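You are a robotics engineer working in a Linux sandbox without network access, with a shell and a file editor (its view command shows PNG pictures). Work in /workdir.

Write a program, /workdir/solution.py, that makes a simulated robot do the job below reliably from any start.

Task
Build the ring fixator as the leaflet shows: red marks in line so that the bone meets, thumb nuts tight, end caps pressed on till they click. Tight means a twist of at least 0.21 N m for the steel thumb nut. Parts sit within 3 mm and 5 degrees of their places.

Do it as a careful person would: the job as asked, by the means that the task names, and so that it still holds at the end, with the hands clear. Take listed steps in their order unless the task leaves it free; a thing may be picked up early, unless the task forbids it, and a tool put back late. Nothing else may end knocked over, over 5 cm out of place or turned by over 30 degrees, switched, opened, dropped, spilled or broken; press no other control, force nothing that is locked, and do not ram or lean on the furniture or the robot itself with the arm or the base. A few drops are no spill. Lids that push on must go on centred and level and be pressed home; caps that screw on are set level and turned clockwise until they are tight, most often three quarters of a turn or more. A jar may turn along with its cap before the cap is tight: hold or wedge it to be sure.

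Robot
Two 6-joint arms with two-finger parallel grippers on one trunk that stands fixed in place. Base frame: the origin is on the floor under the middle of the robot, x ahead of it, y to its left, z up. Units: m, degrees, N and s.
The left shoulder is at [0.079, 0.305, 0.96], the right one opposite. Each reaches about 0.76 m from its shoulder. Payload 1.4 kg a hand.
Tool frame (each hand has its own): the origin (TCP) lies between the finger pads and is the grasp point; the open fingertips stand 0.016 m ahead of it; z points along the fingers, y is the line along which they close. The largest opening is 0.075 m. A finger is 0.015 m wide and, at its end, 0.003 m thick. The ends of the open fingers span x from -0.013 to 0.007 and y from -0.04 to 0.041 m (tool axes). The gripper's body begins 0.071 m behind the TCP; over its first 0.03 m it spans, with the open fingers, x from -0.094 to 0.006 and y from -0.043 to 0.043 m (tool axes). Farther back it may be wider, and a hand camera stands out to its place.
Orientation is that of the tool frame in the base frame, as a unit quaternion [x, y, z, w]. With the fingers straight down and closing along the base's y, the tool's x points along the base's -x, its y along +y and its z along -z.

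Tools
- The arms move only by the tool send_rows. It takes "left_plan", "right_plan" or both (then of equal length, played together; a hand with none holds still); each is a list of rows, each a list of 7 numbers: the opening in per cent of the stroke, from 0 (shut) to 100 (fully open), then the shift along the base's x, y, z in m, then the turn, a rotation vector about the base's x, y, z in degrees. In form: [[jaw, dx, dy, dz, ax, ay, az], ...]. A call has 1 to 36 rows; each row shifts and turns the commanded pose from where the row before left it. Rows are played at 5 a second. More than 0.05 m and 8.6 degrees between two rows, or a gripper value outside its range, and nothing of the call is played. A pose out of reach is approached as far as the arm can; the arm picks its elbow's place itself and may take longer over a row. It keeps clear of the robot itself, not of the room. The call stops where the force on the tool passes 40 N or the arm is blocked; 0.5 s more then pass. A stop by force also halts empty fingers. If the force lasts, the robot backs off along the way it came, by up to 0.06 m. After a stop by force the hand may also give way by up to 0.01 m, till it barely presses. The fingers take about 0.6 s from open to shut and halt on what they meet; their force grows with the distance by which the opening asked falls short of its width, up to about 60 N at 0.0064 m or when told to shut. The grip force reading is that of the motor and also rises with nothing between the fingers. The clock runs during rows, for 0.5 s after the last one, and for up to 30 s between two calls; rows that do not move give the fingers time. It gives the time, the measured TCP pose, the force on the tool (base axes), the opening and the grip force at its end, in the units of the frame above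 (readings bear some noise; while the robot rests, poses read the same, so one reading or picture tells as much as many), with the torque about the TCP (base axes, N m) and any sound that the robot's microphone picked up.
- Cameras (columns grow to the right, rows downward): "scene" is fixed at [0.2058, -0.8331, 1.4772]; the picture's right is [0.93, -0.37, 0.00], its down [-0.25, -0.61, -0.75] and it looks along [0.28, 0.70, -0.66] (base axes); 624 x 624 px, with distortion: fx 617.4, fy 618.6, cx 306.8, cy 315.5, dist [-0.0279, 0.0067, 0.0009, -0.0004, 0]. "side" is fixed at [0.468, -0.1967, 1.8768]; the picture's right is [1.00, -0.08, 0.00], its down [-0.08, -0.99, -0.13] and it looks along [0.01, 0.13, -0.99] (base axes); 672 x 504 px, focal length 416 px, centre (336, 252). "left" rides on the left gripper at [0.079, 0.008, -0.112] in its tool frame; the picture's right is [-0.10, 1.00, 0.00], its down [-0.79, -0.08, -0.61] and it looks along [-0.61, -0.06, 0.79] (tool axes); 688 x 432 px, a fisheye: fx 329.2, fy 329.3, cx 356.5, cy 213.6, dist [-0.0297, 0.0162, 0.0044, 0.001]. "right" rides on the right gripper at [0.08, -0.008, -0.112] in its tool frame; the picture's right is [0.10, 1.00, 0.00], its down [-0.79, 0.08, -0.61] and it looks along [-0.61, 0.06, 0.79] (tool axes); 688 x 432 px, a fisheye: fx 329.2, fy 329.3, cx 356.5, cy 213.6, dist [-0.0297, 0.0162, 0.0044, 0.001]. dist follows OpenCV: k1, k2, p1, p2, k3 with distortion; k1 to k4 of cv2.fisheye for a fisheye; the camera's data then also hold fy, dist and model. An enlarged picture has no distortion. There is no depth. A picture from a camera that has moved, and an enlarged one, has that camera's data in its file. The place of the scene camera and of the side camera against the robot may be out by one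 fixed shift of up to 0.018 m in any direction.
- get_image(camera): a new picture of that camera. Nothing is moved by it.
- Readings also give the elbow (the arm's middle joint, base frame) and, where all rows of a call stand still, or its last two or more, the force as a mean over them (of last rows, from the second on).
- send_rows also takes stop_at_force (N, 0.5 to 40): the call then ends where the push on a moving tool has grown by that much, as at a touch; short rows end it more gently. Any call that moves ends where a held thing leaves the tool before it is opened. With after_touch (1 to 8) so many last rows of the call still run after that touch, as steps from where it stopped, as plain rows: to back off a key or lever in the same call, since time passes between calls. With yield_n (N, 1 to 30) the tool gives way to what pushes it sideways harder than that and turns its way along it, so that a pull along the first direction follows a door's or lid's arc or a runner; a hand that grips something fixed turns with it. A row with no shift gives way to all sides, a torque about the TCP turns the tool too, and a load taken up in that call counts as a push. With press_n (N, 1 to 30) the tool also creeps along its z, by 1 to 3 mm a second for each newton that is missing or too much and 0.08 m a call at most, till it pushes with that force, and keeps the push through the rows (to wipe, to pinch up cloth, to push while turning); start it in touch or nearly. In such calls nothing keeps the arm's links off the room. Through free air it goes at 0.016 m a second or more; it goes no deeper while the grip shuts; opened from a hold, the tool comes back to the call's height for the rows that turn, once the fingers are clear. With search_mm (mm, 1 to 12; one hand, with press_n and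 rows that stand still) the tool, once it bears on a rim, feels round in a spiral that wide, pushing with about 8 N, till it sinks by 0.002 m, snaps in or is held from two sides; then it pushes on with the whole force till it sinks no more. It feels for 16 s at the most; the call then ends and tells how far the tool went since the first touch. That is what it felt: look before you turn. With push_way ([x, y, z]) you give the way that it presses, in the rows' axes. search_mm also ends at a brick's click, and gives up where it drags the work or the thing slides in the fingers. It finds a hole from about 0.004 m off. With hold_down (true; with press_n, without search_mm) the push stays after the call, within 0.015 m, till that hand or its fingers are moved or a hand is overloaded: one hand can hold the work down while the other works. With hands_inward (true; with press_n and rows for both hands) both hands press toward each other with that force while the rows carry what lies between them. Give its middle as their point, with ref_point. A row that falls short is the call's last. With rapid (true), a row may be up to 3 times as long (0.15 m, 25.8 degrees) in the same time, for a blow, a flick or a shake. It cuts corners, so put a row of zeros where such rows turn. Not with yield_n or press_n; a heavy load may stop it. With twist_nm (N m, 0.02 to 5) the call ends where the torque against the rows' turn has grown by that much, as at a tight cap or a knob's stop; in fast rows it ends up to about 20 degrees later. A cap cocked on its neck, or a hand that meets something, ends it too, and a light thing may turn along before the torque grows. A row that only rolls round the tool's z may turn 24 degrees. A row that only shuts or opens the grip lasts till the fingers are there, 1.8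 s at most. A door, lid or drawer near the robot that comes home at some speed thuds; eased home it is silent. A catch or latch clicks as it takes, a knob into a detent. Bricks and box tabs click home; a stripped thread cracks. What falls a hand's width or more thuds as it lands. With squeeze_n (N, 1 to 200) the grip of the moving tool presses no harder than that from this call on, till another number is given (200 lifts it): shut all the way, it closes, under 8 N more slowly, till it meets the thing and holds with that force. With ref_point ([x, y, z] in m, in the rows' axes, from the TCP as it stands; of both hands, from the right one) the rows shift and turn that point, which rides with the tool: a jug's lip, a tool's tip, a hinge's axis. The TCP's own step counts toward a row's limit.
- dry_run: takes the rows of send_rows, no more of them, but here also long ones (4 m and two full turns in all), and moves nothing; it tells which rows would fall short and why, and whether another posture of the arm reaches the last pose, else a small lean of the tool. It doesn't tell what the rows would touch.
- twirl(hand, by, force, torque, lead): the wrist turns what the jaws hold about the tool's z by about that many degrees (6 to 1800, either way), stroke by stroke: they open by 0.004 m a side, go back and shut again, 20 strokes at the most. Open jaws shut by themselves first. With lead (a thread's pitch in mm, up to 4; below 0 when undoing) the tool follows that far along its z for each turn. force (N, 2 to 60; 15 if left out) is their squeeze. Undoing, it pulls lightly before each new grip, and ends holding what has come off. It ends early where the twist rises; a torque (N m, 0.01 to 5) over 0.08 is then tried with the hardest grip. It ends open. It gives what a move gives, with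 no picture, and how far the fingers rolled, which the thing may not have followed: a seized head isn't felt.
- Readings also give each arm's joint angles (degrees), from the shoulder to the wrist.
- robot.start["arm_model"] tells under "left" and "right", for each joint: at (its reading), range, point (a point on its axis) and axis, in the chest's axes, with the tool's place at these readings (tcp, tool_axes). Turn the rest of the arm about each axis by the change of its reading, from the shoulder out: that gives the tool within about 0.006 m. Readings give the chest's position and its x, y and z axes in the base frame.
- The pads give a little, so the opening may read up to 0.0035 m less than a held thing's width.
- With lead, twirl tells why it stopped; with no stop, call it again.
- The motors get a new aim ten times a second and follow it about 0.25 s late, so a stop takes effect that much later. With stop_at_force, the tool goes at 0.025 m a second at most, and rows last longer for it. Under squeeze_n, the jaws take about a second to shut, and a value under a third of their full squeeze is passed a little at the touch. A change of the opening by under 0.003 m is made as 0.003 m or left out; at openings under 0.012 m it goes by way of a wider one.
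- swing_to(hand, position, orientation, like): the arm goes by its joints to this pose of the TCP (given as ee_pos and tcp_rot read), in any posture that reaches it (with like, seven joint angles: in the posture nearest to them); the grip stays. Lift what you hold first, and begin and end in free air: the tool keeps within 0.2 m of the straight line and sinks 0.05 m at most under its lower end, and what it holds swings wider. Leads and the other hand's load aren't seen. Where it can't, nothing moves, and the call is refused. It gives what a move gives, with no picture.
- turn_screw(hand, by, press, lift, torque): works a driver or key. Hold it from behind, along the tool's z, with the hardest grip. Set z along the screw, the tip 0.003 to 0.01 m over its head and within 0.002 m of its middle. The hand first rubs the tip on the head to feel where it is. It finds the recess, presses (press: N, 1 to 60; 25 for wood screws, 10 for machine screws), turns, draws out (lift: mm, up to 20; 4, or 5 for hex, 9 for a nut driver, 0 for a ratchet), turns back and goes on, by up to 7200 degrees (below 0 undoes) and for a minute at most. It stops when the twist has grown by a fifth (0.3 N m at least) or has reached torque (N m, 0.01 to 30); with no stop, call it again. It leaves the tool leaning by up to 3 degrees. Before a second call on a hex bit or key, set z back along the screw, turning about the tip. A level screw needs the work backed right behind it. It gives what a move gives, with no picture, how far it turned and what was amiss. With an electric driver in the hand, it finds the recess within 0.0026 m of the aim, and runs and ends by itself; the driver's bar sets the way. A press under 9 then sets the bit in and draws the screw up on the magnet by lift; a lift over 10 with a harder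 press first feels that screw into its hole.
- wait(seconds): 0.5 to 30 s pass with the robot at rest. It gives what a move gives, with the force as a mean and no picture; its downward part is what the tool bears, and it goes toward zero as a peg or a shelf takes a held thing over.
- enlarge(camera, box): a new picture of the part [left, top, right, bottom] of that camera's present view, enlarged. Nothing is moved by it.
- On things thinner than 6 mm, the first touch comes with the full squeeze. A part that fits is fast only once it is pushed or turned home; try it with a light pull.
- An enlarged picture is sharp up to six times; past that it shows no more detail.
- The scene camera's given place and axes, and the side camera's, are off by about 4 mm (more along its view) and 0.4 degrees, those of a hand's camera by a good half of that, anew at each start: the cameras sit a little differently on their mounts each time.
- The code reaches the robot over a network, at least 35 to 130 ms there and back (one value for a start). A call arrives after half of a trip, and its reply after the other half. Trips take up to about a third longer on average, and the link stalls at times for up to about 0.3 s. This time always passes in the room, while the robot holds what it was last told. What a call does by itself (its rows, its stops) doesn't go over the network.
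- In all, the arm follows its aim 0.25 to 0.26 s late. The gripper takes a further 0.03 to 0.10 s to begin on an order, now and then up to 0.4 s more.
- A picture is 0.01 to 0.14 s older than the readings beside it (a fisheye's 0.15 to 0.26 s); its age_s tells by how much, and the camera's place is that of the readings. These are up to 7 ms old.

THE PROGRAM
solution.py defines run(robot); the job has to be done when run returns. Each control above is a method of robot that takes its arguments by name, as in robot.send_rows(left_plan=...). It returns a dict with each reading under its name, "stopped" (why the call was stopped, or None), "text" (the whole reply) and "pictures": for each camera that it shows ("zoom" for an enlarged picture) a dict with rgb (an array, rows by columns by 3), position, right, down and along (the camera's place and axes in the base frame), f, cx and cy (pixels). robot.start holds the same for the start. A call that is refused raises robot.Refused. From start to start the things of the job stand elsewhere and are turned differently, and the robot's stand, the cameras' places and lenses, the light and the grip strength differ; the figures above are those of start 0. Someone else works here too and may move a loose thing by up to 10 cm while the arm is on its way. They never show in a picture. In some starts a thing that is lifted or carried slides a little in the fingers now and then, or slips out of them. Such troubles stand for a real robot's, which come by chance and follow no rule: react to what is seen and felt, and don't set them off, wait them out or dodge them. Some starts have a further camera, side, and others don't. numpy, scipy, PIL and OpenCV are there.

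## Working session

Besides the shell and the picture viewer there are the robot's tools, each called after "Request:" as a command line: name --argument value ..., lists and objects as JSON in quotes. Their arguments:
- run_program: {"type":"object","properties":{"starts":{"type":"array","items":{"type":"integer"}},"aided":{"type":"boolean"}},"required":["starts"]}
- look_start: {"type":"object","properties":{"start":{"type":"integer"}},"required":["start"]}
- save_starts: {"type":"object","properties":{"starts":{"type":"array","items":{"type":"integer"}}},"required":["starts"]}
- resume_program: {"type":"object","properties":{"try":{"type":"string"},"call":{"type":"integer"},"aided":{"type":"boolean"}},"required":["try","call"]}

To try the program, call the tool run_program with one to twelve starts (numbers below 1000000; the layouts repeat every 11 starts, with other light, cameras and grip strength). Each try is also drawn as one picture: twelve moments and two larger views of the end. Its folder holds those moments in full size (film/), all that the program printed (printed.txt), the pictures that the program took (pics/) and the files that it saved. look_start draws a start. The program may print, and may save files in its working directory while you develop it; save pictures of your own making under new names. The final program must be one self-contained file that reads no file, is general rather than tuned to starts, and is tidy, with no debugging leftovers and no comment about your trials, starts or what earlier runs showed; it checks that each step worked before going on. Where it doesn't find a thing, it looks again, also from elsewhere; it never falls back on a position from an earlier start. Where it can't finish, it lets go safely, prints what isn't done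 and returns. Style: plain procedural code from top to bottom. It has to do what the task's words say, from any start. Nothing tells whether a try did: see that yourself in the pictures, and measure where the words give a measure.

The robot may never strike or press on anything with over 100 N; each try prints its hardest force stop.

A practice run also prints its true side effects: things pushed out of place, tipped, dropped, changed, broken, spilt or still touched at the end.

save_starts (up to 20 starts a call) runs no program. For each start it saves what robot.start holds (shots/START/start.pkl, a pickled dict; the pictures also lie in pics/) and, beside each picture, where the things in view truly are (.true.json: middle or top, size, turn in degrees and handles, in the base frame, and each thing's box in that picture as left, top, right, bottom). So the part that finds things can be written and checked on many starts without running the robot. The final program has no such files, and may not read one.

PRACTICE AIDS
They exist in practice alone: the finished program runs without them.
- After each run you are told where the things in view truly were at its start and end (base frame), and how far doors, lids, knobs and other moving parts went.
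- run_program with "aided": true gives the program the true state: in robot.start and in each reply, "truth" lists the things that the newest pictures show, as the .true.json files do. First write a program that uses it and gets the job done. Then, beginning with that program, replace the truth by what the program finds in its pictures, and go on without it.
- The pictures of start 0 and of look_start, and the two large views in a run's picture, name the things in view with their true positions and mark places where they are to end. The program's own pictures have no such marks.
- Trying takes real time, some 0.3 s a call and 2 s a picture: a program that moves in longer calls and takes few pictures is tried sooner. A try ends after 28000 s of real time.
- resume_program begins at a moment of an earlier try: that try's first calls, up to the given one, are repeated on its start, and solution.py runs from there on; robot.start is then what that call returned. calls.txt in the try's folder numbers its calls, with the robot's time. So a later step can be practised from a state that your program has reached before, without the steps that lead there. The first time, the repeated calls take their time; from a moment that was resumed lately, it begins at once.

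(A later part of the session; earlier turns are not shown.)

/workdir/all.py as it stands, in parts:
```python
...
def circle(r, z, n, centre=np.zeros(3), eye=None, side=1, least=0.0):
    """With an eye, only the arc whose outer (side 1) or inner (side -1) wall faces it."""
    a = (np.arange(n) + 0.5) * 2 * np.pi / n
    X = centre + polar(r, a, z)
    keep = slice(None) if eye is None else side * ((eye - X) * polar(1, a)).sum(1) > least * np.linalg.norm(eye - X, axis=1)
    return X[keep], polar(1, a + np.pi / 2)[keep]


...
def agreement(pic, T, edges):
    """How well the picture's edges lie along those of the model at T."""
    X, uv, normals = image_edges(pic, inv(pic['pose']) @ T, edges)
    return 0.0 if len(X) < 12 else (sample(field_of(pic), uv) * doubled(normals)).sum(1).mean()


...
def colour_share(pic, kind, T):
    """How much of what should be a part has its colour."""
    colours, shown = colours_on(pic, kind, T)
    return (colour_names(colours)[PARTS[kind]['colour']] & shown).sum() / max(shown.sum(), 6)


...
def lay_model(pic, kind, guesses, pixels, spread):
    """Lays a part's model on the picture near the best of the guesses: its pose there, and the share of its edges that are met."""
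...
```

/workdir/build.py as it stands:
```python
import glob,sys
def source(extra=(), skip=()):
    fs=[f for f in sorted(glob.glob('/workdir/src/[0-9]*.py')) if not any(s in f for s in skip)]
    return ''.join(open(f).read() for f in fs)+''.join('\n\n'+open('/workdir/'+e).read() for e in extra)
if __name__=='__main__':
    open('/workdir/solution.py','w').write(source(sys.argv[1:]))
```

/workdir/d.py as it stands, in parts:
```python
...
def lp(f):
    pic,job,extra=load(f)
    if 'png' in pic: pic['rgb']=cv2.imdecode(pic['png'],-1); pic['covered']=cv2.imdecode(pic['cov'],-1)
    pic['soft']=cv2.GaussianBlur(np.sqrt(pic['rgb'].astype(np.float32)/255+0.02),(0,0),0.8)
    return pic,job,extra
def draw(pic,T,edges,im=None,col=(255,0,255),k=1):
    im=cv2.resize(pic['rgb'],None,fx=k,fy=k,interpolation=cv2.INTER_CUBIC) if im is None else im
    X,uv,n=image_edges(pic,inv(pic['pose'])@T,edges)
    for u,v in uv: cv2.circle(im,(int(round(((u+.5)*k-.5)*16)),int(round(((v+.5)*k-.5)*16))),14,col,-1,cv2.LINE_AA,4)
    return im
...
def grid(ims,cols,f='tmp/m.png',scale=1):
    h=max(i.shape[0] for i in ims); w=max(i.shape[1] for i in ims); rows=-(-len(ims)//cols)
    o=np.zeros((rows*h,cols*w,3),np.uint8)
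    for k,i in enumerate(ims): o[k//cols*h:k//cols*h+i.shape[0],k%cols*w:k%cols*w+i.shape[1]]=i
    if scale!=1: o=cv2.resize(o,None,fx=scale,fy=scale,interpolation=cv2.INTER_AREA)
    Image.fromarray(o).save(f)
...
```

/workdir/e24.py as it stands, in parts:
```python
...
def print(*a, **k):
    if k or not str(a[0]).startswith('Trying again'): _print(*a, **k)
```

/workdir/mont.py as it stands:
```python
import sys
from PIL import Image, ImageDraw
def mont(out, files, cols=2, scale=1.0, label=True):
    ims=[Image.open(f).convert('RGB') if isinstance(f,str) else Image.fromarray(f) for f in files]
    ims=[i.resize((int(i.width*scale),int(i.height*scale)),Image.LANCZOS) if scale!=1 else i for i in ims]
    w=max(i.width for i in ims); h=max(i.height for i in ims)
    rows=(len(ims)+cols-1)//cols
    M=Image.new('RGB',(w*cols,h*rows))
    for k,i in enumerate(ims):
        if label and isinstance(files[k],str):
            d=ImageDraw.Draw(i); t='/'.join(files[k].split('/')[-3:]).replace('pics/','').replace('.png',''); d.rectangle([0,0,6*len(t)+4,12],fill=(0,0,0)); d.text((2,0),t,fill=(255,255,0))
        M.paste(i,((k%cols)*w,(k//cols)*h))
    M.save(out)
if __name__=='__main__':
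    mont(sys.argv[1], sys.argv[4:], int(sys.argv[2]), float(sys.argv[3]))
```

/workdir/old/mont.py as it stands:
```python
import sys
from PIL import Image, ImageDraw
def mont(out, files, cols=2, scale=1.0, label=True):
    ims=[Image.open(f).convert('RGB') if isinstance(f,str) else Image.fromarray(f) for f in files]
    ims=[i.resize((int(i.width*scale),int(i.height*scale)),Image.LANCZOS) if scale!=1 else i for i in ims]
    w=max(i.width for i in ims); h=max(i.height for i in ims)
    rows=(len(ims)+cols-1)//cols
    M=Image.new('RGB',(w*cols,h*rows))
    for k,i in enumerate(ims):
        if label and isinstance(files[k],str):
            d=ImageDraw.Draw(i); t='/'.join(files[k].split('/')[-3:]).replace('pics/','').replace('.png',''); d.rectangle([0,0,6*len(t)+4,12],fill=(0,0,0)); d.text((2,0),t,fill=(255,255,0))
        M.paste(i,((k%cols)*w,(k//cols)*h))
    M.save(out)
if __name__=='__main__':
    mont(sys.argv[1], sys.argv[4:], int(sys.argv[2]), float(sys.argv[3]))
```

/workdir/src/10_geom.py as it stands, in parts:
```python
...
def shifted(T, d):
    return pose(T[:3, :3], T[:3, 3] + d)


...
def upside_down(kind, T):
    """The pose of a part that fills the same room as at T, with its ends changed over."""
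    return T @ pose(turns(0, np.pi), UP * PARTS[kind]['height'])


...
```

```bash
cd /workdir; cat src/66_survey.py src/50_plan.py
```

```text
# ---------------------------------------------------------------- finding the parts

def outline_of(T, r, z0, z1):
    return apply(T, np.vstack([polar(r, np.arange(8) * np.pi / 4, z) for z in (z0, z1)]))


def free_turn(kind, spread):
    return spread if 'ring' in kind or kind == 'thumb nut' else 1e-4


def colours_on(pic, kind, T):
    """The picture's colours on a part's top and side, and which of them show; on steel only what faces up counts, the rest is a mirror."""
    part, eye = PARTS[kind], unit(apply(inv(T), pic['pose'][:3, 3]))
    if 'ring' in kind:
        X = polar(0.066, np.arange(36) * np.pi / 18, RING_T)
    elif part['colour'] == 'pale' and abs(T[2, 2]) < 0.5:
        X = polar(part['r'], np.arctan2(*(eye + T[2, :3])[1::-1]) + np.linspace(-0.7, 0.7, 24), part['height'] - 0.0045)
    else:
        toward = np.arctan2(eye[1], eye[0])
        X = polar((part['r'] + part['bore']) / 2, toward + np.linspace(-1.5, 1.5, 12), part['height'] - 0.003 * (kind == 'end cap'))
        if part['colour'] != 'pale':
            X = np.vstack([X, polar(part['r'], toward, np.linspace(0.003, part['height'] - 0.003, 12))])
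    uv = project(pic, apply(T, X))
    return sample(pic['soft'], uv), inside(pic, uv) & (sample(pic['covered'], uv) == 0)


def colour_share(pic, kind, T):
    """How much of what should be a part has its colour."""
    colours, shown = colours_on(pic, kind, T)
    return (colour_names(colours)[PARTS[kind]['colour']] & shown).sum() / max(shown.sum(), 6)


def in_full_view(pic, edges, T):
    return len(image_edges(pic, inv(pic['pose']) @ T, edges)[0]) / len(edges(apply(inv(T), pic['pose'][:3, 3]))[0])


def best_places(scores, floor, count):
    peaks = np.argwhere((scores == cv2.dilate(scores, np.ones((15, 15)))) & (scores > floor))
    return sorted(map(tuple, peaks), key=lambda peak: -scores[peak])[:count]


def standing_guesses(job, pic, kind, centre, half):
    """Places at which a small part of this kind may be standing; each place is given as a list of poses."""
    part, cell = PARTS[kind], 0.0008
    top = part['height'] - 0.003 * (kind == 'end cap')
    X, view, seen = face_view(pic, upright(np.r_[centre[:2], job['table'] + TRAY_T + top]), half, cell)
    field = edge_field(view, 0.012) * cv2.erode(np.uint8(seen), np.ones((5, 5)))[..., None]
    radii = (part['r'], part['bore']) if part['bore'] else (part['r'],)
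    scores = round_scores(field, colour_names(view)[part['colour']] & seen, cell, radii, (part['bore'] + 0.001, part['r'] - 0.001))
    return [[upright(X[peak] - UP * top)] for peak in best_places(scores, 0.15, 8)]


def lying_guesses(job, pic, kind, centre, half):
    """Places at which a coloured part of this kind may be lying on its side."""
    part, cell = PARTS[kind], 0.001
    X, view, seen = face_view(pic, upright(np.r_[centre[:2], job['table'] + 0.7 * TRAY_T + part['r']]), half, cell)
    colour = np.float32(colour_names(view)[part['colour'].replace('dark', 'black')] & seen)
    x, y = np.meshgrid(*[np.arange(-45, 46) * cell] * 2)
    headings, scores = np.arange(24) * np.pi / 24, []
    for a in headings:
        beyond = np.maximum(np.abs(x * np.cos(a) + y * np.sin(a)) - part['height'] / 2, np.abs(y * np.cos(a) - x * np.sin(a)) - part['r'])
        body, rim = np.float32(beyond < -0.0005), np.float32((beyond > 0.003) & (beyond < 0.008))
        scores.append(cv2.filter2D(colour, -1, body / body.sum() - rim / rim.sum()))
    scores, guesses = np.array(scores), []
    for peak in best_places(scores.max(0), 0.45, 6):
        likely = np.arange(24) * np.pi / 12 if kind == 'end cap' else [headings[scores[:, peak[0], peak[1]].argmax()]]
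        guesses.append([on_side(kind, X[peak], a) for a in likely])
    return guesses


def tipped_ring_guesses(job, pic, kind, centre, half):
    """Places at which a ring of this kind may be lying aslant."""
    X, view, seen = face_view(pic, upright(np.r_[centre[:2], job['table'] + 0.035]), half, 0.003)
    coloured = X[colour_names(view)[PARTS[kind]['colour']] & seen]
    if len(coloured) < 300:
        return []
    planes = [leaning(np.median(coloured, axis=0), lean * DEG, a * DEG) for lean in (10, 20, 30) for a in range(0, 360, 600 // lean)]
    return [[T @ upright(-UP * RING_T)] for T in ring_guesses(pic, PARTS[kind]['colour'], planes, 0.11, (1,))[:3]]


def variants(kind, T):
    """Poses near T from which to try a part's model: a thumb nut's teeth may be anywhere, and a toppled spacer lies less surely."""
    if kind == 'thumb nut':
        return [T @ upright([0, 0, 0], k * TOOTH / 4) for k in range(4)]
    middle, angles = UP * PARTS[kind]['height'] / 2, (0, -7 * DEG, 7 * DEG) if 'spacer' in kind and not is_plumb(T) else (0,)
    return [T @ pose(rotv([a, b, 0]), middle) @ upright(-middle) for a, b in itertools.product(angles, repeat=2)]


def fit_part(pic, kind, T, spread, halves):
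    """Fits a part's model; a ring's is tried at other turns too, since its rims fit at any."""
    edges = part_edges(kind)
    fits = [fit(pic, T, edges, spread, halves)]
    if 'ring' in kind:
        turned = [fits[0][0] @ upright([0, 0, 0], a * DEG) for a in np.arange(-7, 7.5, 0.5)]
        fits.append(fit(pic, max(turned, key=lambda T: agreement(pic, T, edges)), edges, spread, (5, 3, 2, 2)))
    return max(fits, key=lambda found: found[1])


def lay_model(pic, kind, guesses, pixels, spread):
    """Lays a part's model on the picture near the best of the guesses: its pose there, and the share of its edges that are met."""
    edges, standing = part_edges(kind), is_plumb(guesses[0])
    starts = [start for T in guesses for start in variants(kind, T)]
    scales = 1 + np.linspace(-1, 1, 7) * min(0.06, 2 * spread / np.linalg.norm(starts[0][:3, 3] - pic['pose'][:3, 3]))
    T, _ = max((slide(pic, T, edges, int(min(pixels, 110)), scales) for T in starts), key=lambda found: found[1])
    lean = 0.1 if not standing else 0.03 if 'ring' in kind else 0.01
    halves = (8, 5, 5, 3, 2, 2) if standing else (16, 12, 8, 8, 5, 5, 3, 2, 2)
    T, share = fit_part(pic, kind, T, [spread] * 3 + [lean, lean, free_turn(kind, 0.05)], halves)
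    return upright(T[:3, 3], yaw_of(T)) if is_upright(T) else T, share


def match(pic, kind, guesses, pixels, spread):
    """Finds a part near the guesses; a nut or cap is taken to point the other way if that fits clearly better."""
    found = lay_model(pic, kind, guesses, pixels, spread)
    if kind not in ONE_WAY:
        return found
    turned = lay_model(pic, kind, [upside_down(kind, found[0])], pixels, spread)
    if turned[1] > found[1] + 0.04:
        found = max(found, lay_model(pic, kind, [upside_down(kind, turned[0])], pixels, spread), key=lambda fitted: fitted[1])
    return turned if turned[1] > found[1] + 0.04 else found


def middle_of(kind, T):
    return apply(T, UP * (0 if 'ring' in kind else PARTS[kind]['height'] / 2))


def recognise(pic, kind, guesses, pixels=12):
    """The thing that the picture shows near one of these poses, or None."""
    lying = guesses[0][2, 2] < 0.5
    T, share = match(pic, kind, guesses, pixels, 0.004 if lying else 0.002)
    if share < (0.58 if lying else 0.72) or colour_share(pic, kind, T) < 0.6:
        return None
    whole = in_full_view(pic, part_edges(kind), T) > (0.6 if 'ring' in kind else 0.99 if lying else 0.9)
    if 'ring' not in kind:
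        ray = middle_of(kind, T) - pic['pose'][:3, 3]
        T = shifted(T, ray * (middle_of(kind, guesses[0]) - middle_of(kind, T))[2] / ray[2])
    return dict(kind=kind, pose=T, share=share - 0.15 * lying, whole=whole, placed=False, rod=None, fast='rest' not in PARTS[kind])


def spot(job, pic, centre, half):
    """The loose parts within half of centre that this picture shows; toppled ones are looked for once something has gone wrong."""
    things, found = [], []
    if job['failed']:
        cover(pic, [outline_of(job['base'], 0.075, 0, ROD_TOP)])
    for kind, part in PARTS.items():
        if 'ring' in kind:
            top = upright(np.r_[centre[:2], job['table'] + STAND_TOP + RING_T])
            guesses = [[shifted(T, -UP * RING_T)] for T in ring_guesses(pic, part['colour'], [top], half + 0.07, (1,))]
            guesses += tipped_ring_guesses(job, pic, kind, centre, half + 0.07) if job['failed'] else []
        else:
            guesses = standing_guesses(job, pic, kind, centre, half)
            guesses += lying_guesses(job, pic, kind, centre, half) if job['failed'] and part['colour'] != 'pale' else []
        things += [thing for poses in guesses if (thing := recognise(pic, kind, poses))]
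    taken = dict(pic, covered=np.zeros_like(pic['covered']))
    for thing in sorted(things, key=lambda thing: -thing['share'] - ('ring' in thing['kind'])):
        if not sample(taken['covered'], project(pic, middle_of(thing['kind'], thing['pose'])[None])).any():
            cover(taken, blocks_of(thing['kind'], thing['pose']))
            found += [thing] * int(thing['whole'])
    return found


def spot_on_edge(job, pic, kind, centre):
    """Steel parts that stand like wheels. They are tried where edges run all ways; they must glint, and seen edge on fit very well."""
    part, cell, things = PARTS[kind], 0.001, []
    rest = dict(pic, covered=pic['covered'].copy())
    cover(rest, [block for thing in job['things'] for block in blocks_of(thing['kind'], thing['pose'])])
    X, view, seen = face_view(rest, upright(np.r_[centre[:2], job['table'] + 0.7 * TRAY_T + part['r']]), 0.16, cell)
    field = edge_field(view, 0.02) * cv2.erode(np.uint8(seen), np.ones((5, 5)))[..., None]
    means = cv2.GaussianBlur(np.dstack([field, np.linalg.norm(field, axis=2)]), (0, 0), 0.7 * part['r'] / cell)
    for peak, a in itertools.product(best_places(means[..., 2] - np.linalg.norm(means[..., :2], axis=2), 0.25, 7), np.arange(12) * np.pi / 12):
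        thing = recognise(pic, kind, [on_side(kind, X[peak], a)], 20)
        if thing and thing['whole'] and np.ptp(colours_on(pic, kind, thing['pose'])[0].mean(1)) > 0.23:
            edge_on = abs(thing['pose'][:3, 2] @ unit(X[peak] - pic['pose'][:3, 3])) < 0.15
            things += [thing] * int(thing['share'] > (0.63 if edge_on else 0.5))
    return things


def bare_spots(job, pic, centre):
    """Those of the spots round which this picture shows nothing but the table's top."""
    X, view, seen = face_view(pic, upright(np.r_[centre[:2], job['table']]), 0.2, 0.002)
    steps = np.linalg.norm(cv2.morphologyEx(cv2.GaussianBlur(view, (0, 0), 1), cv2.MORPH_GRADIENT, np.ones((3, 3))), axis=2)
    usual = np.median(view[seen], axis=0) if seen.any() else np.ones(3)
    plain = seen & (steps < 0.045) & (np.linalg.norm(view / np.linalg.norm(view, axis=2)[..., None] - unit(usual), axis=2) < 0.035)
    room = 0.002 * cv2.distanceTransform(np.pad(np.uint8(plain), 1), cv2.DIST_L2, 5)[1:-1, 1:-1]
    places = X[room > 0.032][:, :2]
    return {spot for spot in SPOTS if (np.abs(places - spot).max(1) < 0.002).any()}


def loose(job, kind):
    return [thing for thing in job['things'] if thing['kind'] == kind and not thing['placed']]


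def missing(job, kind):
    return (1 if 'ring' in kind else 3) - sum(thing['kind'] == kind for thing in job['things'])


def forget(job, things):
    job['things'] = [thing for thing in job['things'] if not any(thing is other for other in things)]


def clash(a, b):
    """Whether two sightings would have their parts in each other's way."""
    A, B = (apply(t['pose'], np.linspace(0, UP * PARTS[t['kind']]['height'] * ('ring' not in t['kind']), 9)) for t in (a, b))
    return np.linalg.norm((A[:, None] - B)[..., :2], axis=2).min() < 0.7 * (PARTS[a['kind']]['r'] + PARTS[b['kind']]['r'])


def note_place(job, thing):
    """Notes where a part has been; under an upright ring there is a stand, and in an upright spacer there may be a peg."""
    T = thing['pose']
    job['used'].append(upright(middle_of(thing['kind'], T)))
    for name, word, reach in (('stands', 'ring', 0.04), ('pegs', 'spacer', 0.01)):
        if word in thing['kind'] and is_upright(T):
            job[name] = [other for other in job[name] if apart(other, T) > reach] + [T]


def remember(job, thing):
    """Adds a loose part to those known, unless likelier ones have its place or make up the number."""
    kind, middle = thing['kind'], upright(middle_of(thing['kind'], thing['pose']))
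    rivals = [other for other in job['things'] if not other['placed'] and clash(other, thing)]
    if missing(job, kind) == 0 and not any(other['kind'] == kind for other in rivals):
        rivals += sorted(loose(job, kind), key=lambda other: other['share'])[:1] or [thing]
    doubt = 0.1 * sum(apart(T, middle) < 0.035 for T in job['failed'])
    if apart(job['base'], middle) > 0.08 and thing['share'] - doubt > 0.35 and all(other['share'] < thing['share'] for other in rivals):
        forget(job, rivals)
        job['things'].append(thing)
        note_place(job, thing)


def all_known(job):
    return not any(missing(job, kind) for kind in PARTS)


def look_over(job, place, aside, steep):
    for arm in sorted(job['arms'].values(), key=lambda arm: arm['side'] * (job['base'][1, 3] - place[1])):
        if look_at(job, arm, place, bearing(arm, place) + aside * DEG * arm['side'], steep, 0.34):
            pic = photo(job, arm, outline_of(upright(place), 0.13, -0.02, 0.02), 0)
            job['bare'] |= bare_spots(job, pic, place)
            for thing in spot(job, pic, place, 0.16):
                remember(job, thing)
            for kind in ('collar', 'thumb nut'):
                for thing in spot_on_edge(job, pic, kind, place) if job['failed'] and missing(job, kind) else []:
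                    remember(job, thing)
            return


def survey(job, near):
    """Looks over the table, the nearest places first and then from other sides, until all parts are accounted for."""
    for aside, steep, places in SURVEY_ROUNDS:
        tiles = [np.array([x, job['base'][1, 3] + side * y, job['table'] + 0.02]) for x, y in places for side in (1, -1)]
        while tiles and not all_known(job):
            near = tiles.pop(int(np.argmin([np.hypot(*(tile - near)[:2]) for tile in tiles])))
            look_over(job, near, aside, steep)


def look_again(job, near):
    """Forgets the loose parts round that place, unless just measured, and looks for them there from all sides and then elsewhere."""
    forget(job, [thing for thing in job['things'] if not (thing.pop('measured', False) or thing['placed']) and apart(thing['pose'], near) < 0.1])
    for i, (aside, steep) in enumerate(CLOSE_LOOKS):
        if i < 2 or not all_known(job):
            look_over(job, np.r_[near[:2, 3], job['table'] + 0.02], aside, steep)
    survey(job, near[:3, 3])


# ---------------------------------------------------------------- room for the hand

CAMERA_BLOCKS = [np.array([[0.088, y, -0.123] + rotv([0, -37 * DEG, 0]) @ [x, 0, z]
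                           for x in (-0.013, 0.013) for y in (-0.021, 0.021) for z in (-0.014, 0.014)]),
                 np.array([[x, y + s * x / 10, z] for x in (-0.016, 0.088) for y, s in ((-0.006, -1), (0.006, 1)) for z in (-0.11, -0.128)])]
CELL, MAP_ORIGIN, MAP_SHAPE = 0.002, np.array([-0.25, -0.1]), (231, 101)
HEADINGS = np.arange(-150, 151, 3) * DEG
TILTS, ANY_TILTS = np.arange(15, 66, 5) * DEG, np.arange(-150, 156, 5) * DEG
GAPE, EASE = 0.014, 0.007
EASY = 18
UNDERSIDES = {}


def underside(tilt, opening):
    """A map of how high the hand's underside is over its grip point, with a margin all round; heading along the first axis."""
    key = round(tilt, 3), round(opening, 3)
    if key not in UNDERSIDES:
        cells = MAP_ORIGIN + CELL * np.indices(MAP_SHAPE).reshape(2, -1).T
        heights = np.ones(len(cells))
        for block in gripper_blocks(opening) + CAMERA_BLOCKS:
            planes = ConvexHull(apply(grip_pose(np.zeros(3), 0.0, tilt + 1e-3) @ twist([0, 0, 0, 1e-3, 0, 0]), block)).equations
            z = -(cells @ planes[:, :2].T + planes[:, 3] - 0.001) / np.where(np.abs(planes[:, 2]) < 1e-9, 1e-9, planes[:, 2])
            low, high = z[:, planes[:, 2] <= -1e-9].max(1), z[:, planes[:, 2] > -1e-9].min(1)
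            heights = np.where(low <= high, np.minimum(heights, low), heights)
        heights = cv2.erode(heights.reshape(MAP_SHAPE), cv2.getStructuringElement(cv2.MORPH_ELLIPSE, (3, 3)))
        UNDERSIDES[key] = np.pad(heights[1:-1, 1:-1] - 0.002, 1, constant_values=1)
    return UNDERSIDES[key]


def disc(r, z, r_in=0.0):
    """Points that cover a disc or ring."""
    radii = np.linspace(r_in, r, int((r - r_in) / 0.007) + 2)
    return np.vstack([polar(s, np.linspace(0, 2 * np.pi, int(s * 1400) + 2), z) for s in radii])


def tops(thing):
    part = PARTS[thing['kind']]
    if 'ring' in thing['kind']:
        bolts = [disc(0.005, 0.0115) + polar(0.06, a * DEG) for a in part['bolts']]
        points = [disc(0.07, RING_T, 0.05), disc(part['width'] / 2, part['height'])] + bolts
    else:
        points = [disc(part['r'], z) for z in np.linspace(part['height'], 0, 1 if is_upright(thing['pose']) else 12)]
    return apply(thing['pose'], np.vstack(points))


def obstacles(job, but=None):
    """Points on the tops of everything that is on the table."""
    points = [apply(job['base'], np.vstack([disc(ROD_R, ROD_TOP) + rod for rod in RODS] + [disc(0.071, BASE_RING_Z + 0.006, 0.05)]))]
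    points += [tops(thing) for thing in job['things'] if thing is not but]
    points += [apply(T, disc(0.075, 0, 0.045)) for T in job['stands']] + [apply(T, disc(PEG_R, PEG_TOP)) for T in job['pegs']]
    return np.vstack(points)


def lowest_grip(job, p, tilt, opening, points):
    """For each heading, how low the grip point may come over the place p."""
    d = points[np.hypot(*(points - p)[:, :2].T) < 0.26] - np.r_[p[:2], 0]
    d = np.vstack([d, [0, 0, -9]])
    c, s = np.cos(HEADINGS)[:, None], np.sin(HEADINGS)[:, None]
    i = np.clip(np.rint((c * d[:, 0] + s * d[:, 1] - MAP_ORIGIN[0]) / CELL).astype(int), 0, MAP_SHAPE[0] - 1)
    j = np.clip(np.rint((c * d[:, 1] - s * d[:, 0] - MAP_ORIGIN[1]) / CELL).astype(int), 0, MAP_SHAPE[1] - 1)
    under = underside(tilt, opening)
    return np.maximum((d[:, 2] - under[i, j]).max(1), job['table'] + TRAY_T - min(under[:90].min(), under[150:].min()))


def wrist_is_clear(job, arm, T):
    """For an array of poses: whether the wrist's motor keeps off the rods and the table."""
    q = ik(arm, T)
    pitch = q[:, 1:4].sum(1)
    X = T[:, :3, 3] - T[:, :3, :3] @ WRIST_TO_TCP + MOTOR_OUT[:, None, None] * polar(-np.cos(pitch), q[:, 0], np.sin(pitch))
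    over_rod = np.linalg.norm((X[:, :, None] - apply(job['base'], RODS))[..., :2], axis=3).min(2) < MOTOR_R
    return (X[..., 2] - MOTOR_R > job['table'] + np.where(over_rod, ROD_TOP, TRAY_T)).all(0)


def reach(job, arm, low, high, tilt):
    """The arm's least leeway on the way from a low place to a high one, for each heading."""
    low, high = grip_pose(low, HEADINGS, tilt), grip_pose(high, HEADINGS, tilt)
    return np.where(wrist_is_clear(job, arm, low), np.minimum(leeway(arm, low), leeway(arm, high)), 0)


def seat_of(job, kind, rod):
    """The pose in which a part is to end; rings have no rod of their own."""
    return job['base'] @ upright((0 if rod is None else RODS[rod]) + UP * PARTS[kind]['seat'])


def strain(job, p, leeways):
    """A cost for each heading at p: for joints near their limits, for a hand that comes from behind, and for what has failed there."""
    costs = 2 * np.maximum(15 - leeways / DEG, 0) - 0.03 * np.minimum(leeways / DEG, 40) + 0.2 * np.maximum(np.abs(HEADINGS) / DEG - 100, 0)
    for T in job['failed']:
        costs += 4 * (apart(T, upright(p)) < 0.025) * (polar(1, HEADINGS + np.pi / 2) @ T[:3, 1] > 0.9)
    return np.where(leeways > 0, costs, np.inf)


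def cramped(free):
    """A cost for headings that lie next to blocked ones."""
    return sum(1.0 - np.minimum(np.roll(free, k), np.roll(free, -k)) for k in (1, 2, 3))


def grip_place(kind, T):
    """Where a part at T is gripped; a thin one that lies is gripped a little high, to keep the fingertips off the table."""
    lift = 0.004 * (abs(T[2, 2]) < 0.7 and PARTS[kind]['r'] < 0.01)
    return apply(upside_down(kind, T) if T[2, 2] < -0.7 else T, UP * PARTS[kind]['grip']) + UP * lift


def lowered(T, by):
    """The pose to aim at in order to grip a part at T so much nearer to its foot."""
    return T @ upright(-UP * by)


def grip_on(kind, T, heading, tilt):
    """The tool's pose on a part at T, with that tilt against the part's axis; a leaning part is taken along its lean."""
    lean, toward = lean_of(T)
    if is_plumb(T):
        lean, toward = np.round(lean / np.pi) * np.pi, heading
    heading, tilt = (toward, tilt - lean) if np.cos(heading - toward) > 0 else (toward + np.pi, tilt + lean)
    return grip_pose(grip_place(kind, T), heading, tilt)


def gripping_costs(job, arm, kind, T, tilt, points):
    """For each heading, the cost of having the hand on a part at T."""
    p, (lean, toward), costs = grip_place(kind, T), lean_of(T), np.full(len(HEADINGS), np.inf)
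    for side in (1,) if is_plumb(T) else (1, -1):
        slant, fits = wrap(tilt - side * lean), is_plumb(T) | (side * np.cos(HEADINGS - toward) >= np.cos(1.51 * DEG))
        if -42 * DEG < slant < 66 * DEG and fits.any():
            slant = np.round(slant / DEG) * DEG
            free = lowest_grip(job, p, slant, PARTS[kind]['width'] + GAPE, points) <= p[2]
            costs = np.where(free & fits, strain(job, p, reach(job, arm, p, p + UP * 0.04, slant)) + cramped(free), costs)
    return costs


def placing_costs(job, arm, kind, rod, tilt, points):
    """For each heading: its cost, and how far above its seat the part has to be let go."""
    part = PARTS[kind]
    p = apply(seat_of(job, kind, rod), UP * part['grip'])
    drops = np.maximum(lowest_grip(job, p, tilt, part['width'] + EASE, points) - p[2], 0)
    travel_on_rod = ROD_TOP - part['seat']
    leeways = reach(job, arm, p + UP * drops[:, None], p + UP * (travel_on_rod + 0.015), tilt)
    costs = strain(job, p, leeways) + part['care'] * drops + cramped(drops < drops.min() + 0.01)
    return np.where(drops < max(travel_on_rod - 0.02, 1e-4), costs, np.inf), drops


def grips(job, things, tilts):
    """All ways of getting hold of one of these things; a lying tube may be taken by either end, a spacer also by its middle."""
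    for thing in things:
        kind, points, poses, lowers = thing['kind'], obstacles(job, thing), [thing['pose']], [0]
        if kind in TUBES and not is_upright(thing['pose']):
            poses.append(upside_down(kind, thing['pose']))
            lowers += [PARTS[kind]['grip'] - PARTS[kind]['height'] / 2] * ('spacer' in kind)
        for T, lower, arm, tilt in itertools.product(poses, lowers, job['arms'].values(), tilts):
            picks = gripping_costs(job, arm, kind, lowered(T, lower), tilt, points) + 200 * lower
            if picks.min() < np.inf:
                yield dict(thing=thing, start=T, lower=lower, arm=arm, tilt=tilt, picks=picks, points=points)


def completed(way, goal, places, drops=np.zeros(len(HEADINGS))):
    """The way with the best headings for taking the part and for bringing it to goal; a ring has to come to goal's turn as well."""
    kind, costs = way['thing']['kind'], way['picks'][:, None] + places
    if 'ring' in kind:
        costs[np.abs(wrap(HEADINGS[:, None] - HEADINGS - yaw_of(way['start']) + yaw_of(goal))) > 1.51 * DEG] = np.inf
    i, j = np.unravel_index(costs.argmin(), costs.shape)
    slant = np.arccos(-grip_on(kind, way['start'], HEADINGS[i], way['tilt'])[2, 2])
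    return dict(way, goal=goal, pick=HEADINGS[i], place=HEADINGS[j], drop=drops[j], cost=costs[i, j] + 0.15 * abs(slant / DEG - 35))


def easiest(ways):
    return min((way for way in ways if way['cost'] < np.inf), key=lambda way: way['cost'], default=None)


def way_to_rod(job, things, rod):
    """The easiest way to bring one of these things to its place with one hand, or None."""
    kind = things[0]['kind']
    return easiest(completed(way, seat_of(job, kind, rod), *placing_costs(job, way['arm'], kind, rod, way['tilt'], way['points']))
                   for way in grips(job, things, TILTS) if not way['lower'])


def way_to_spot(job, things, goals, tilts=ANY_TILTS):
    """The easiest way to move one of these things to one of the goals, each a pose and the cost of going on from there, or None."""
    kind = things[0]['kind']
    return easiest(completed(way, T, onward + gripping_costs(job, way['arm'], kind, lowered(T, way['lower']), way['tilt'], way['points']))
                   for way in grips(job, things, tilts) for T, onward in goals)
```

```bash
cd /workdir; cat > t93.py <<'E'
from d import *
ims=[]
for f,k in (('0618_spot',0),('0621_locate',1),('0626_locate',1),('0630_hold',1),('0668_height',1),('0785_height',1)):
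    pic,job,ex=lp('runs/041_start105/p_%s.pkl'%f)
    im=pic['rgb'].copy()
    if 'uv' in ex:
        for u,v in ex['uv'][::2]: cv2.circle(im,(int(u),int(v)),1,(255,0,255),-1)
    s=500/max(im.shape[:2]); ims.append(cv2.resize(im,None,fx=s,fy=s,interpolation=cv2.INTER_AREA))
grid(ims,3)
E
python3 t93.py; sed -n '/TOPPLE collar/,$p' runs/041_start107/trace.txt | cut -c1-200 | head -75
```

```text
[357 550s] TOPPLE collar right lean 0 tilt 50 pick -51 place 87 drop 0 cost 0.2 goal [ 0.36  -0.284  0.747] lean 83
[357 550s] pick collar right [ 0.4679 -0.2474  0.7463] tilt/pick/place/drop/cost [ 50. -51.  87.   0.   0.]
[359 556s]  locate 0.95 [-0.1  2.3  0.4] colour 1.00
[363 562s]  locate 0.96 [-0.2  0.3 -0.2] colour 1.00
[365 565s]  picked F [-0.4 -0.4 -0.6] Tq [0.02 0.   0.  ] op 14.6
[365 565s] >> set_down
[367 572s]  hold 1.0 [-0.3  0.8 -1. ] mm [ 0.7 -0.9 -0. ] deg op 14.6
[372 580s]  slid [0.4 0.6 0.1] of 4.0 F [0.  1.5 4.7] Tq [-0.05 -0.08 -0.04] op 14.6
[375 584s] >> look_again
[377 588s] spot [ 0.3976 -0.298   0.7583] [('end cap', 0.95), ('end cap', 0.95), ('thumb nut', 0.92), ('collar', 0.87), ('collar', 0.84)]
[379 596s] spot [ 0.3976 -0.298   0.7583] [('end cap', 0.96), ('end cap', 0.96), ('end cap', 0.95), ('collar', 0.87), ('thumb nut', 0.86), ('collar', 0.85)]
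[379 596s] surveyed True [('end cap', [0.483, -0.36, 0.746]), ('end cap', [0.535, -0.38, 0.746]), ('collar', [0.519, -0.267, 0.746]), ('collar', [0.57, -0.287, 0.746]), ('thumb nut', [0.553, -0.334, 0
[379 596s] checkpoint collar0
[379 596s] pick collar right [ 0.3567 -0.2819  0.7524] tilt/pick/place/drop/cost [60. 87. 66.  1. -1.]
[381 607s]  locate 0.96 [ 1.1 -1.  -4.6] colour 1.00
[385 613s]  locate 0.98 [-0.1  0.2 -0.7] colour 0.96
[387 616s]  picked F [ 0.2 -0.8  0.1] Tq [ 0.   -0.02  0.03] op 14.4
[388 618s] STOPPED: stopped in row 9 (right hand): the held thing left the tool; the commanded pose is now the measured one
[388 618s] HEARD: thud
[388 618s] !! Mishap in play: the part has slipped out of the fingers
[388 618s] >> recover
[388 618s] >> empty_hands
[391 622s] >> look_again
[393 625s] spot [ 0.3567 -0.2819  0.7583] [('end cap', 0.96), ('end cap', 0.93), ('collar', 0.88)]
[395 636s] spot [ 0.3567 -0.2819  0.7583] [('end cap', 0.96), ('collar', 0.85)]
[397 660s] spot [ 0.3567 -0.2819  0.7583] [('end cap', 0.96), ('end cap', 0.96), ('thumb nut', 0.88), ('thumb nut', 0.88), ('collar', 0.87)]
[399 667s] spot [ 0.3567 -0.2819  0.7583] [('end cap', 0.92)]
[401 672s] spot [ 0.42   -0.306   0.7583] [('end cap', 0.96), ('end cap', 0.96), ('end cap', 0.95), ('thumb nut', 0.92)]
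[403 679s] spot [ 0.6    -0.306   0.7583] [('end cap', 0.98), ('end cap', 0.97), ('thumb nut', 0.9), ('thumb nut', 0.88), ('collar', 0.87), ('collar', 0.85)]
[405 684s] spot [ 0.6    -0.106   0.7583] []
[407 690s] spot [ 0.42   -0.106   0.7583] []
[410 700s] spot [0.42   0.294  0.7583] []
[412 706s] spot [0.6    0.294  0.7583] []
[414 712s] spot [0.6    0.494  0.7583] []
[416 718s] spot [0.42   0.494  0.7583] []
[418 724s] spot [0.42   0.494  0.7583] []
[420 729s] spot [0.6    0.494  0.7583] []
[422 735s] spot [0.6    0.294  0.7583] []
[424 741s] spot [0.42   0.294  0.7583] []
[427 753s] spot [ 0.42   -0.106   0.7583] [('collar', 0.83)]
[429 758s] spot [ 0.6    -0.106   0.7583] []
[429 758s] surveyed True [('end cap', [0.483, -0.36, 0.746]), ('collar', [0.519, -0.267, 0.746]), ('collar', [0.57, -0.287, 0.746]), ('thumb nut', [0.553, -0.334, 0.746]), ('thumb nut', [0.502, -0.314
[429 758s] >> way_to_stand collar right lean 0 tilt 35 pick -66 place 72 drop 0 cost -4.2 goal [ 0.4   -0.16   0.738] lean 0
[429 758s] pick collar right [ 0.519  -0.2667  0.7463] tilt/pick/place/drop/cost [ 35. -66.  72.   0.  -4.]
[431 772s]  locate 0.96 [ 0.1 -0.1  0.5] colour 1.00
[435 778s]  locate 0.96 [-0.1  1.   0.3] colour 1.00
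[437 780s]  picked F [-0.4  0.2 -0.2] Tq [ 0.02 -0.01  0.  ] op 15.6
[437 780s] >> set_down
[439 788s]  hold 1.0 [-0.3  0.9  0.1] mm [-0.6  0.2  0. ] deg op 15.6
[444 796s]  slid [ 0.  -0.9 -1. ] of 4.0 F [-2.5 -0.2  7.2] Tq [-0.04 -0.02 -0.03] op 15.6
[447 799s] pick collar left [ 0.4    -0.1609  0.7372] tilt/pick/place/drop/cost [ 35. -90. -21.   1.  -2.]
[450 813s]  locate 0.94 [-1.6  2.4  3.1] colour 1.00
[455 821s]  locate 0.97 [ 0.1 -0.2 -0.1] colour 1.00
[457 824s]  picked F [-0.5  0.3  0.2] Tq [-0.03 -0.01 -0.01] op 14.9
[459 828s]  hold 0.95 [ 1.6 -1.  -0.4] mm [ 0.4  0.5 -0. ] deg op 14.9
[462 834s]  unsettled [0.8 0.8 2.4] [-0.06  0.05 -0.07  0.14 -0.07  0.1 ]
[463 834s]  hold 1.0 [-0.   0.1 -0.1] mm [-0.  0. -0.] deg op 14.9
[464 834s]  frame 0.79 [ 0.1 -0.2 -0.3]
[467 838s]  hold 0.98 [-0.   0.1 -0.1] mm [-0.1  0.  -0. ] deg op 14.9
[468 838s]  frame 0.76 [ 0.4  0.4 -0.1]
[468 838s]  lined up [0.6 0.3 3.6] mm [-0.2 -0.  -0. ] deg
[469 841s]  hole True rubs 0 [-1.8  0.2 -7.1]
[472 845s]  slid [ -1.3   0.1 -35.8] of 36.7 F [ 0.3 -1.1  0.8] Tq [0.   0.01 0.05] op 14.6
[477 850s]  frame 0.81 [-0.6 -1.3 -0.3]
[478 850s]  height 0.9 -0.0 colour 1.00
[478 850s] checkpoint collar1
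[478 850s] pick collar right [ 0.5705 -0.2866  0.7463] tilt/pick/place/drop/cost [ 50. -57.  45.   2.   0.]
[481 861s]  locate 0.96 [-0.4  1.1  0.6] colour 1.00
[487 871s]  locate 0.93 [-0.1 -0.3 -0.6] colour 1.00
[489 874s]  picked F [-1.1 -0.8  0.1] Tq [-0.01 -0.03  0.01] op 15.6
[491 879s]  hold 1.0 [-0.3  0.7  0. ] mm [-0.3 -0.3  0. ] deg op 15.4
[493 881s]  hold 1.0 [-0.  0.  0.] mm [-0. -0.  0.] deg op 15.4
[494 881s]  frame 0.77 [-0.5 -0.2  0. ]
[494 881s]  lined up [0.7 0.  4.2] mm [-0.   0.   0.2] deg
[495 883s]  hole True rubs 0 [ -2.1  -2.  -10.2]
```

View /workdir/tmp/m.png

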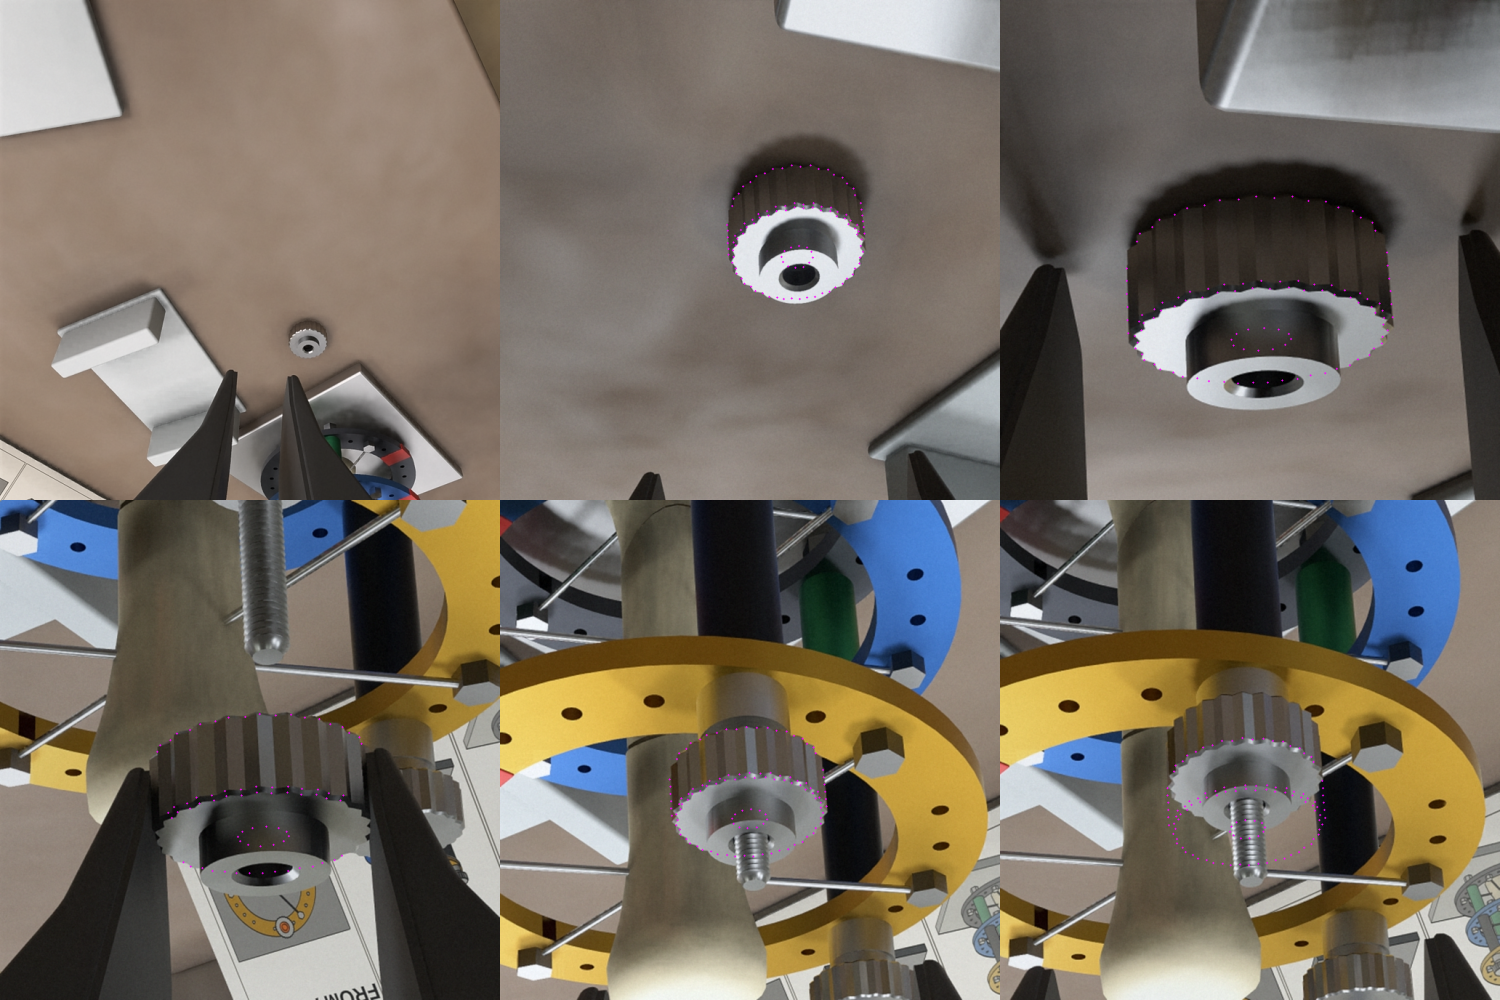

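```bash
cd /workdir; grep -n "def upside_down" -A8 src/10_geom.py; grep -n "def on_side" -A8 src/10_geom.py; cat > t94.py <<'E'
from d import *
ims=[]
for f in ('0621_locate','0626_locate'):
    pic,job,ex=lp('runs/041_start105/p_%s.pkl'%f)
    T=ex['T']; kind='thumb nut'
    for m in (0.018,0.005):
        px=pic['f']*m/np.linalg.norm(T[:3,3]-pic['pose'][:3,3])
        a=lay_model(pic,kind,[T],px,0.005); b=lay_model(pic,kind,[upside_down(kind,a[0])],px,0.005)
        U=upside_down(kind,a[0]); U2=shifted(U,a[0][:3,2]*0.005)
        c=lay_model(pic,kind,[U2],px,0.005)
        print(f,m,round(px),[(round(x[1],2),x[0][:3,3].round(4),round(colour_share(pic,kind,x[0]),2), round(agreement(pic,x[0],nut_edges),2)) for x in (a,b,c)])
    ims+= [cv2.resize(draw(pic,x[0],nut_edges),(500,500)) for x in (a,b,c)]
grid(ims,3)
E
python3 t94.py; grep surveyed runs/041_start107/trace.txt | sed -n '3,5p' | grep -o "('collar', [^)]*)"; ls runs/041_start107 | grep -E "p_0(42|51)"
```

```text
69:def upside_down(kind, T):
70-    """The pose of a part that fills the same room as at T, with its ends changed over."""
71-    return T @ pose(turns(0, np.pi), UP * PARTS[kind]['height'])
72-
73-
74-def on_side(kind, middle, toward, lean=np.pi / 2):
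75-    return leaning(middle, lean, toward) @ upright(-UP * PARTS[kind]['height'] / 2)
76-
77-
74:def on_side(kind, middle, toward, lean=np.pi / 2):
75-    return leaning(middle, lean, toward) @ upright(-UP * PARTS[kind]['height'] / 2)
76-
77-
78-def apart(A, B):
79-    return np.hypot(*(A[:2, 3] - B[:2, 3]))
80-
81-
82-def wrap(a):
0621_locate 0.018 106 [(np.float64(0.83), array([0.4283, 0.1151, 0.7348]), np.float64(0.67), np.float32(0.73)), (np.float64(0.78), array([0.4282, 0.1153, 0.7548]), np.float64(0.17), np.float32(0.76)), (np.float64(0.78), array([0.4282, 0.1153, 0.7548]), np.float64(0.17), np.float32(0.76))]
0621_locate 0.005 29 [(np.float64(0.83), array([0.4283, 0.1151, 0.7348]), np.float64(0.67), np.float32(0.73)), (np.float64(0.78), array([0.4282, 0.1153, 0.7548]), np.float64(0.17), np.float32(0.76)), (np.float64(0.78), array([0.4282, 0.1153, 0.7548]), np.float64(0.17), np.float32(0.76))]
0626_locate 0.018 225 [(np.float64(0.85), array([0.4287, 0.115 , 0.7349]), np.float64(0.67), np.float32(0.63)), (np.float64(0.77), array([0.4286, 0.1152, 0.7549]), np.float64(0.0), np.float32(0.77)), (np.float64(0.77), array([0.4286, 0.1152, 0.7549]), np.float64(0.0), np.float32(0.77))]
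0626_locate 0.005 62 [(np.float64(0.85), array([0.4287, 0.115 , 0.7349]), np.float64(0.67), np.float32(0.63)), (np.float64(0.77), array([0.4286, 0.1152, 0.7549]), np.float64(0.0), np.float32(0.77)), (np.float64(0.77), array([0.4286, 0.1152, 0.7549]), np.float64(0.0), np.float32(0.77))]
('collar', [0.519, -0.267, 0.746])
('collar', [0.57, -0.287, 0.746])
('collar', [0.699, -0.07, 0.752])
('collar', [0.845, -0.035, 0.746])
('collar', [0.914, 0.097, 0.746])
p_0420_spot.pkl
p_0422_spot.pkl
p_0424_spot.pkl
p_0427_spot.pkl
p_0429_spot.pkl
p_0511_spot.pkl
p_0513_spot.pkl
p_0515_spot.pkl
p_0517_spot.pkl
p_0519_spot.pkl
```

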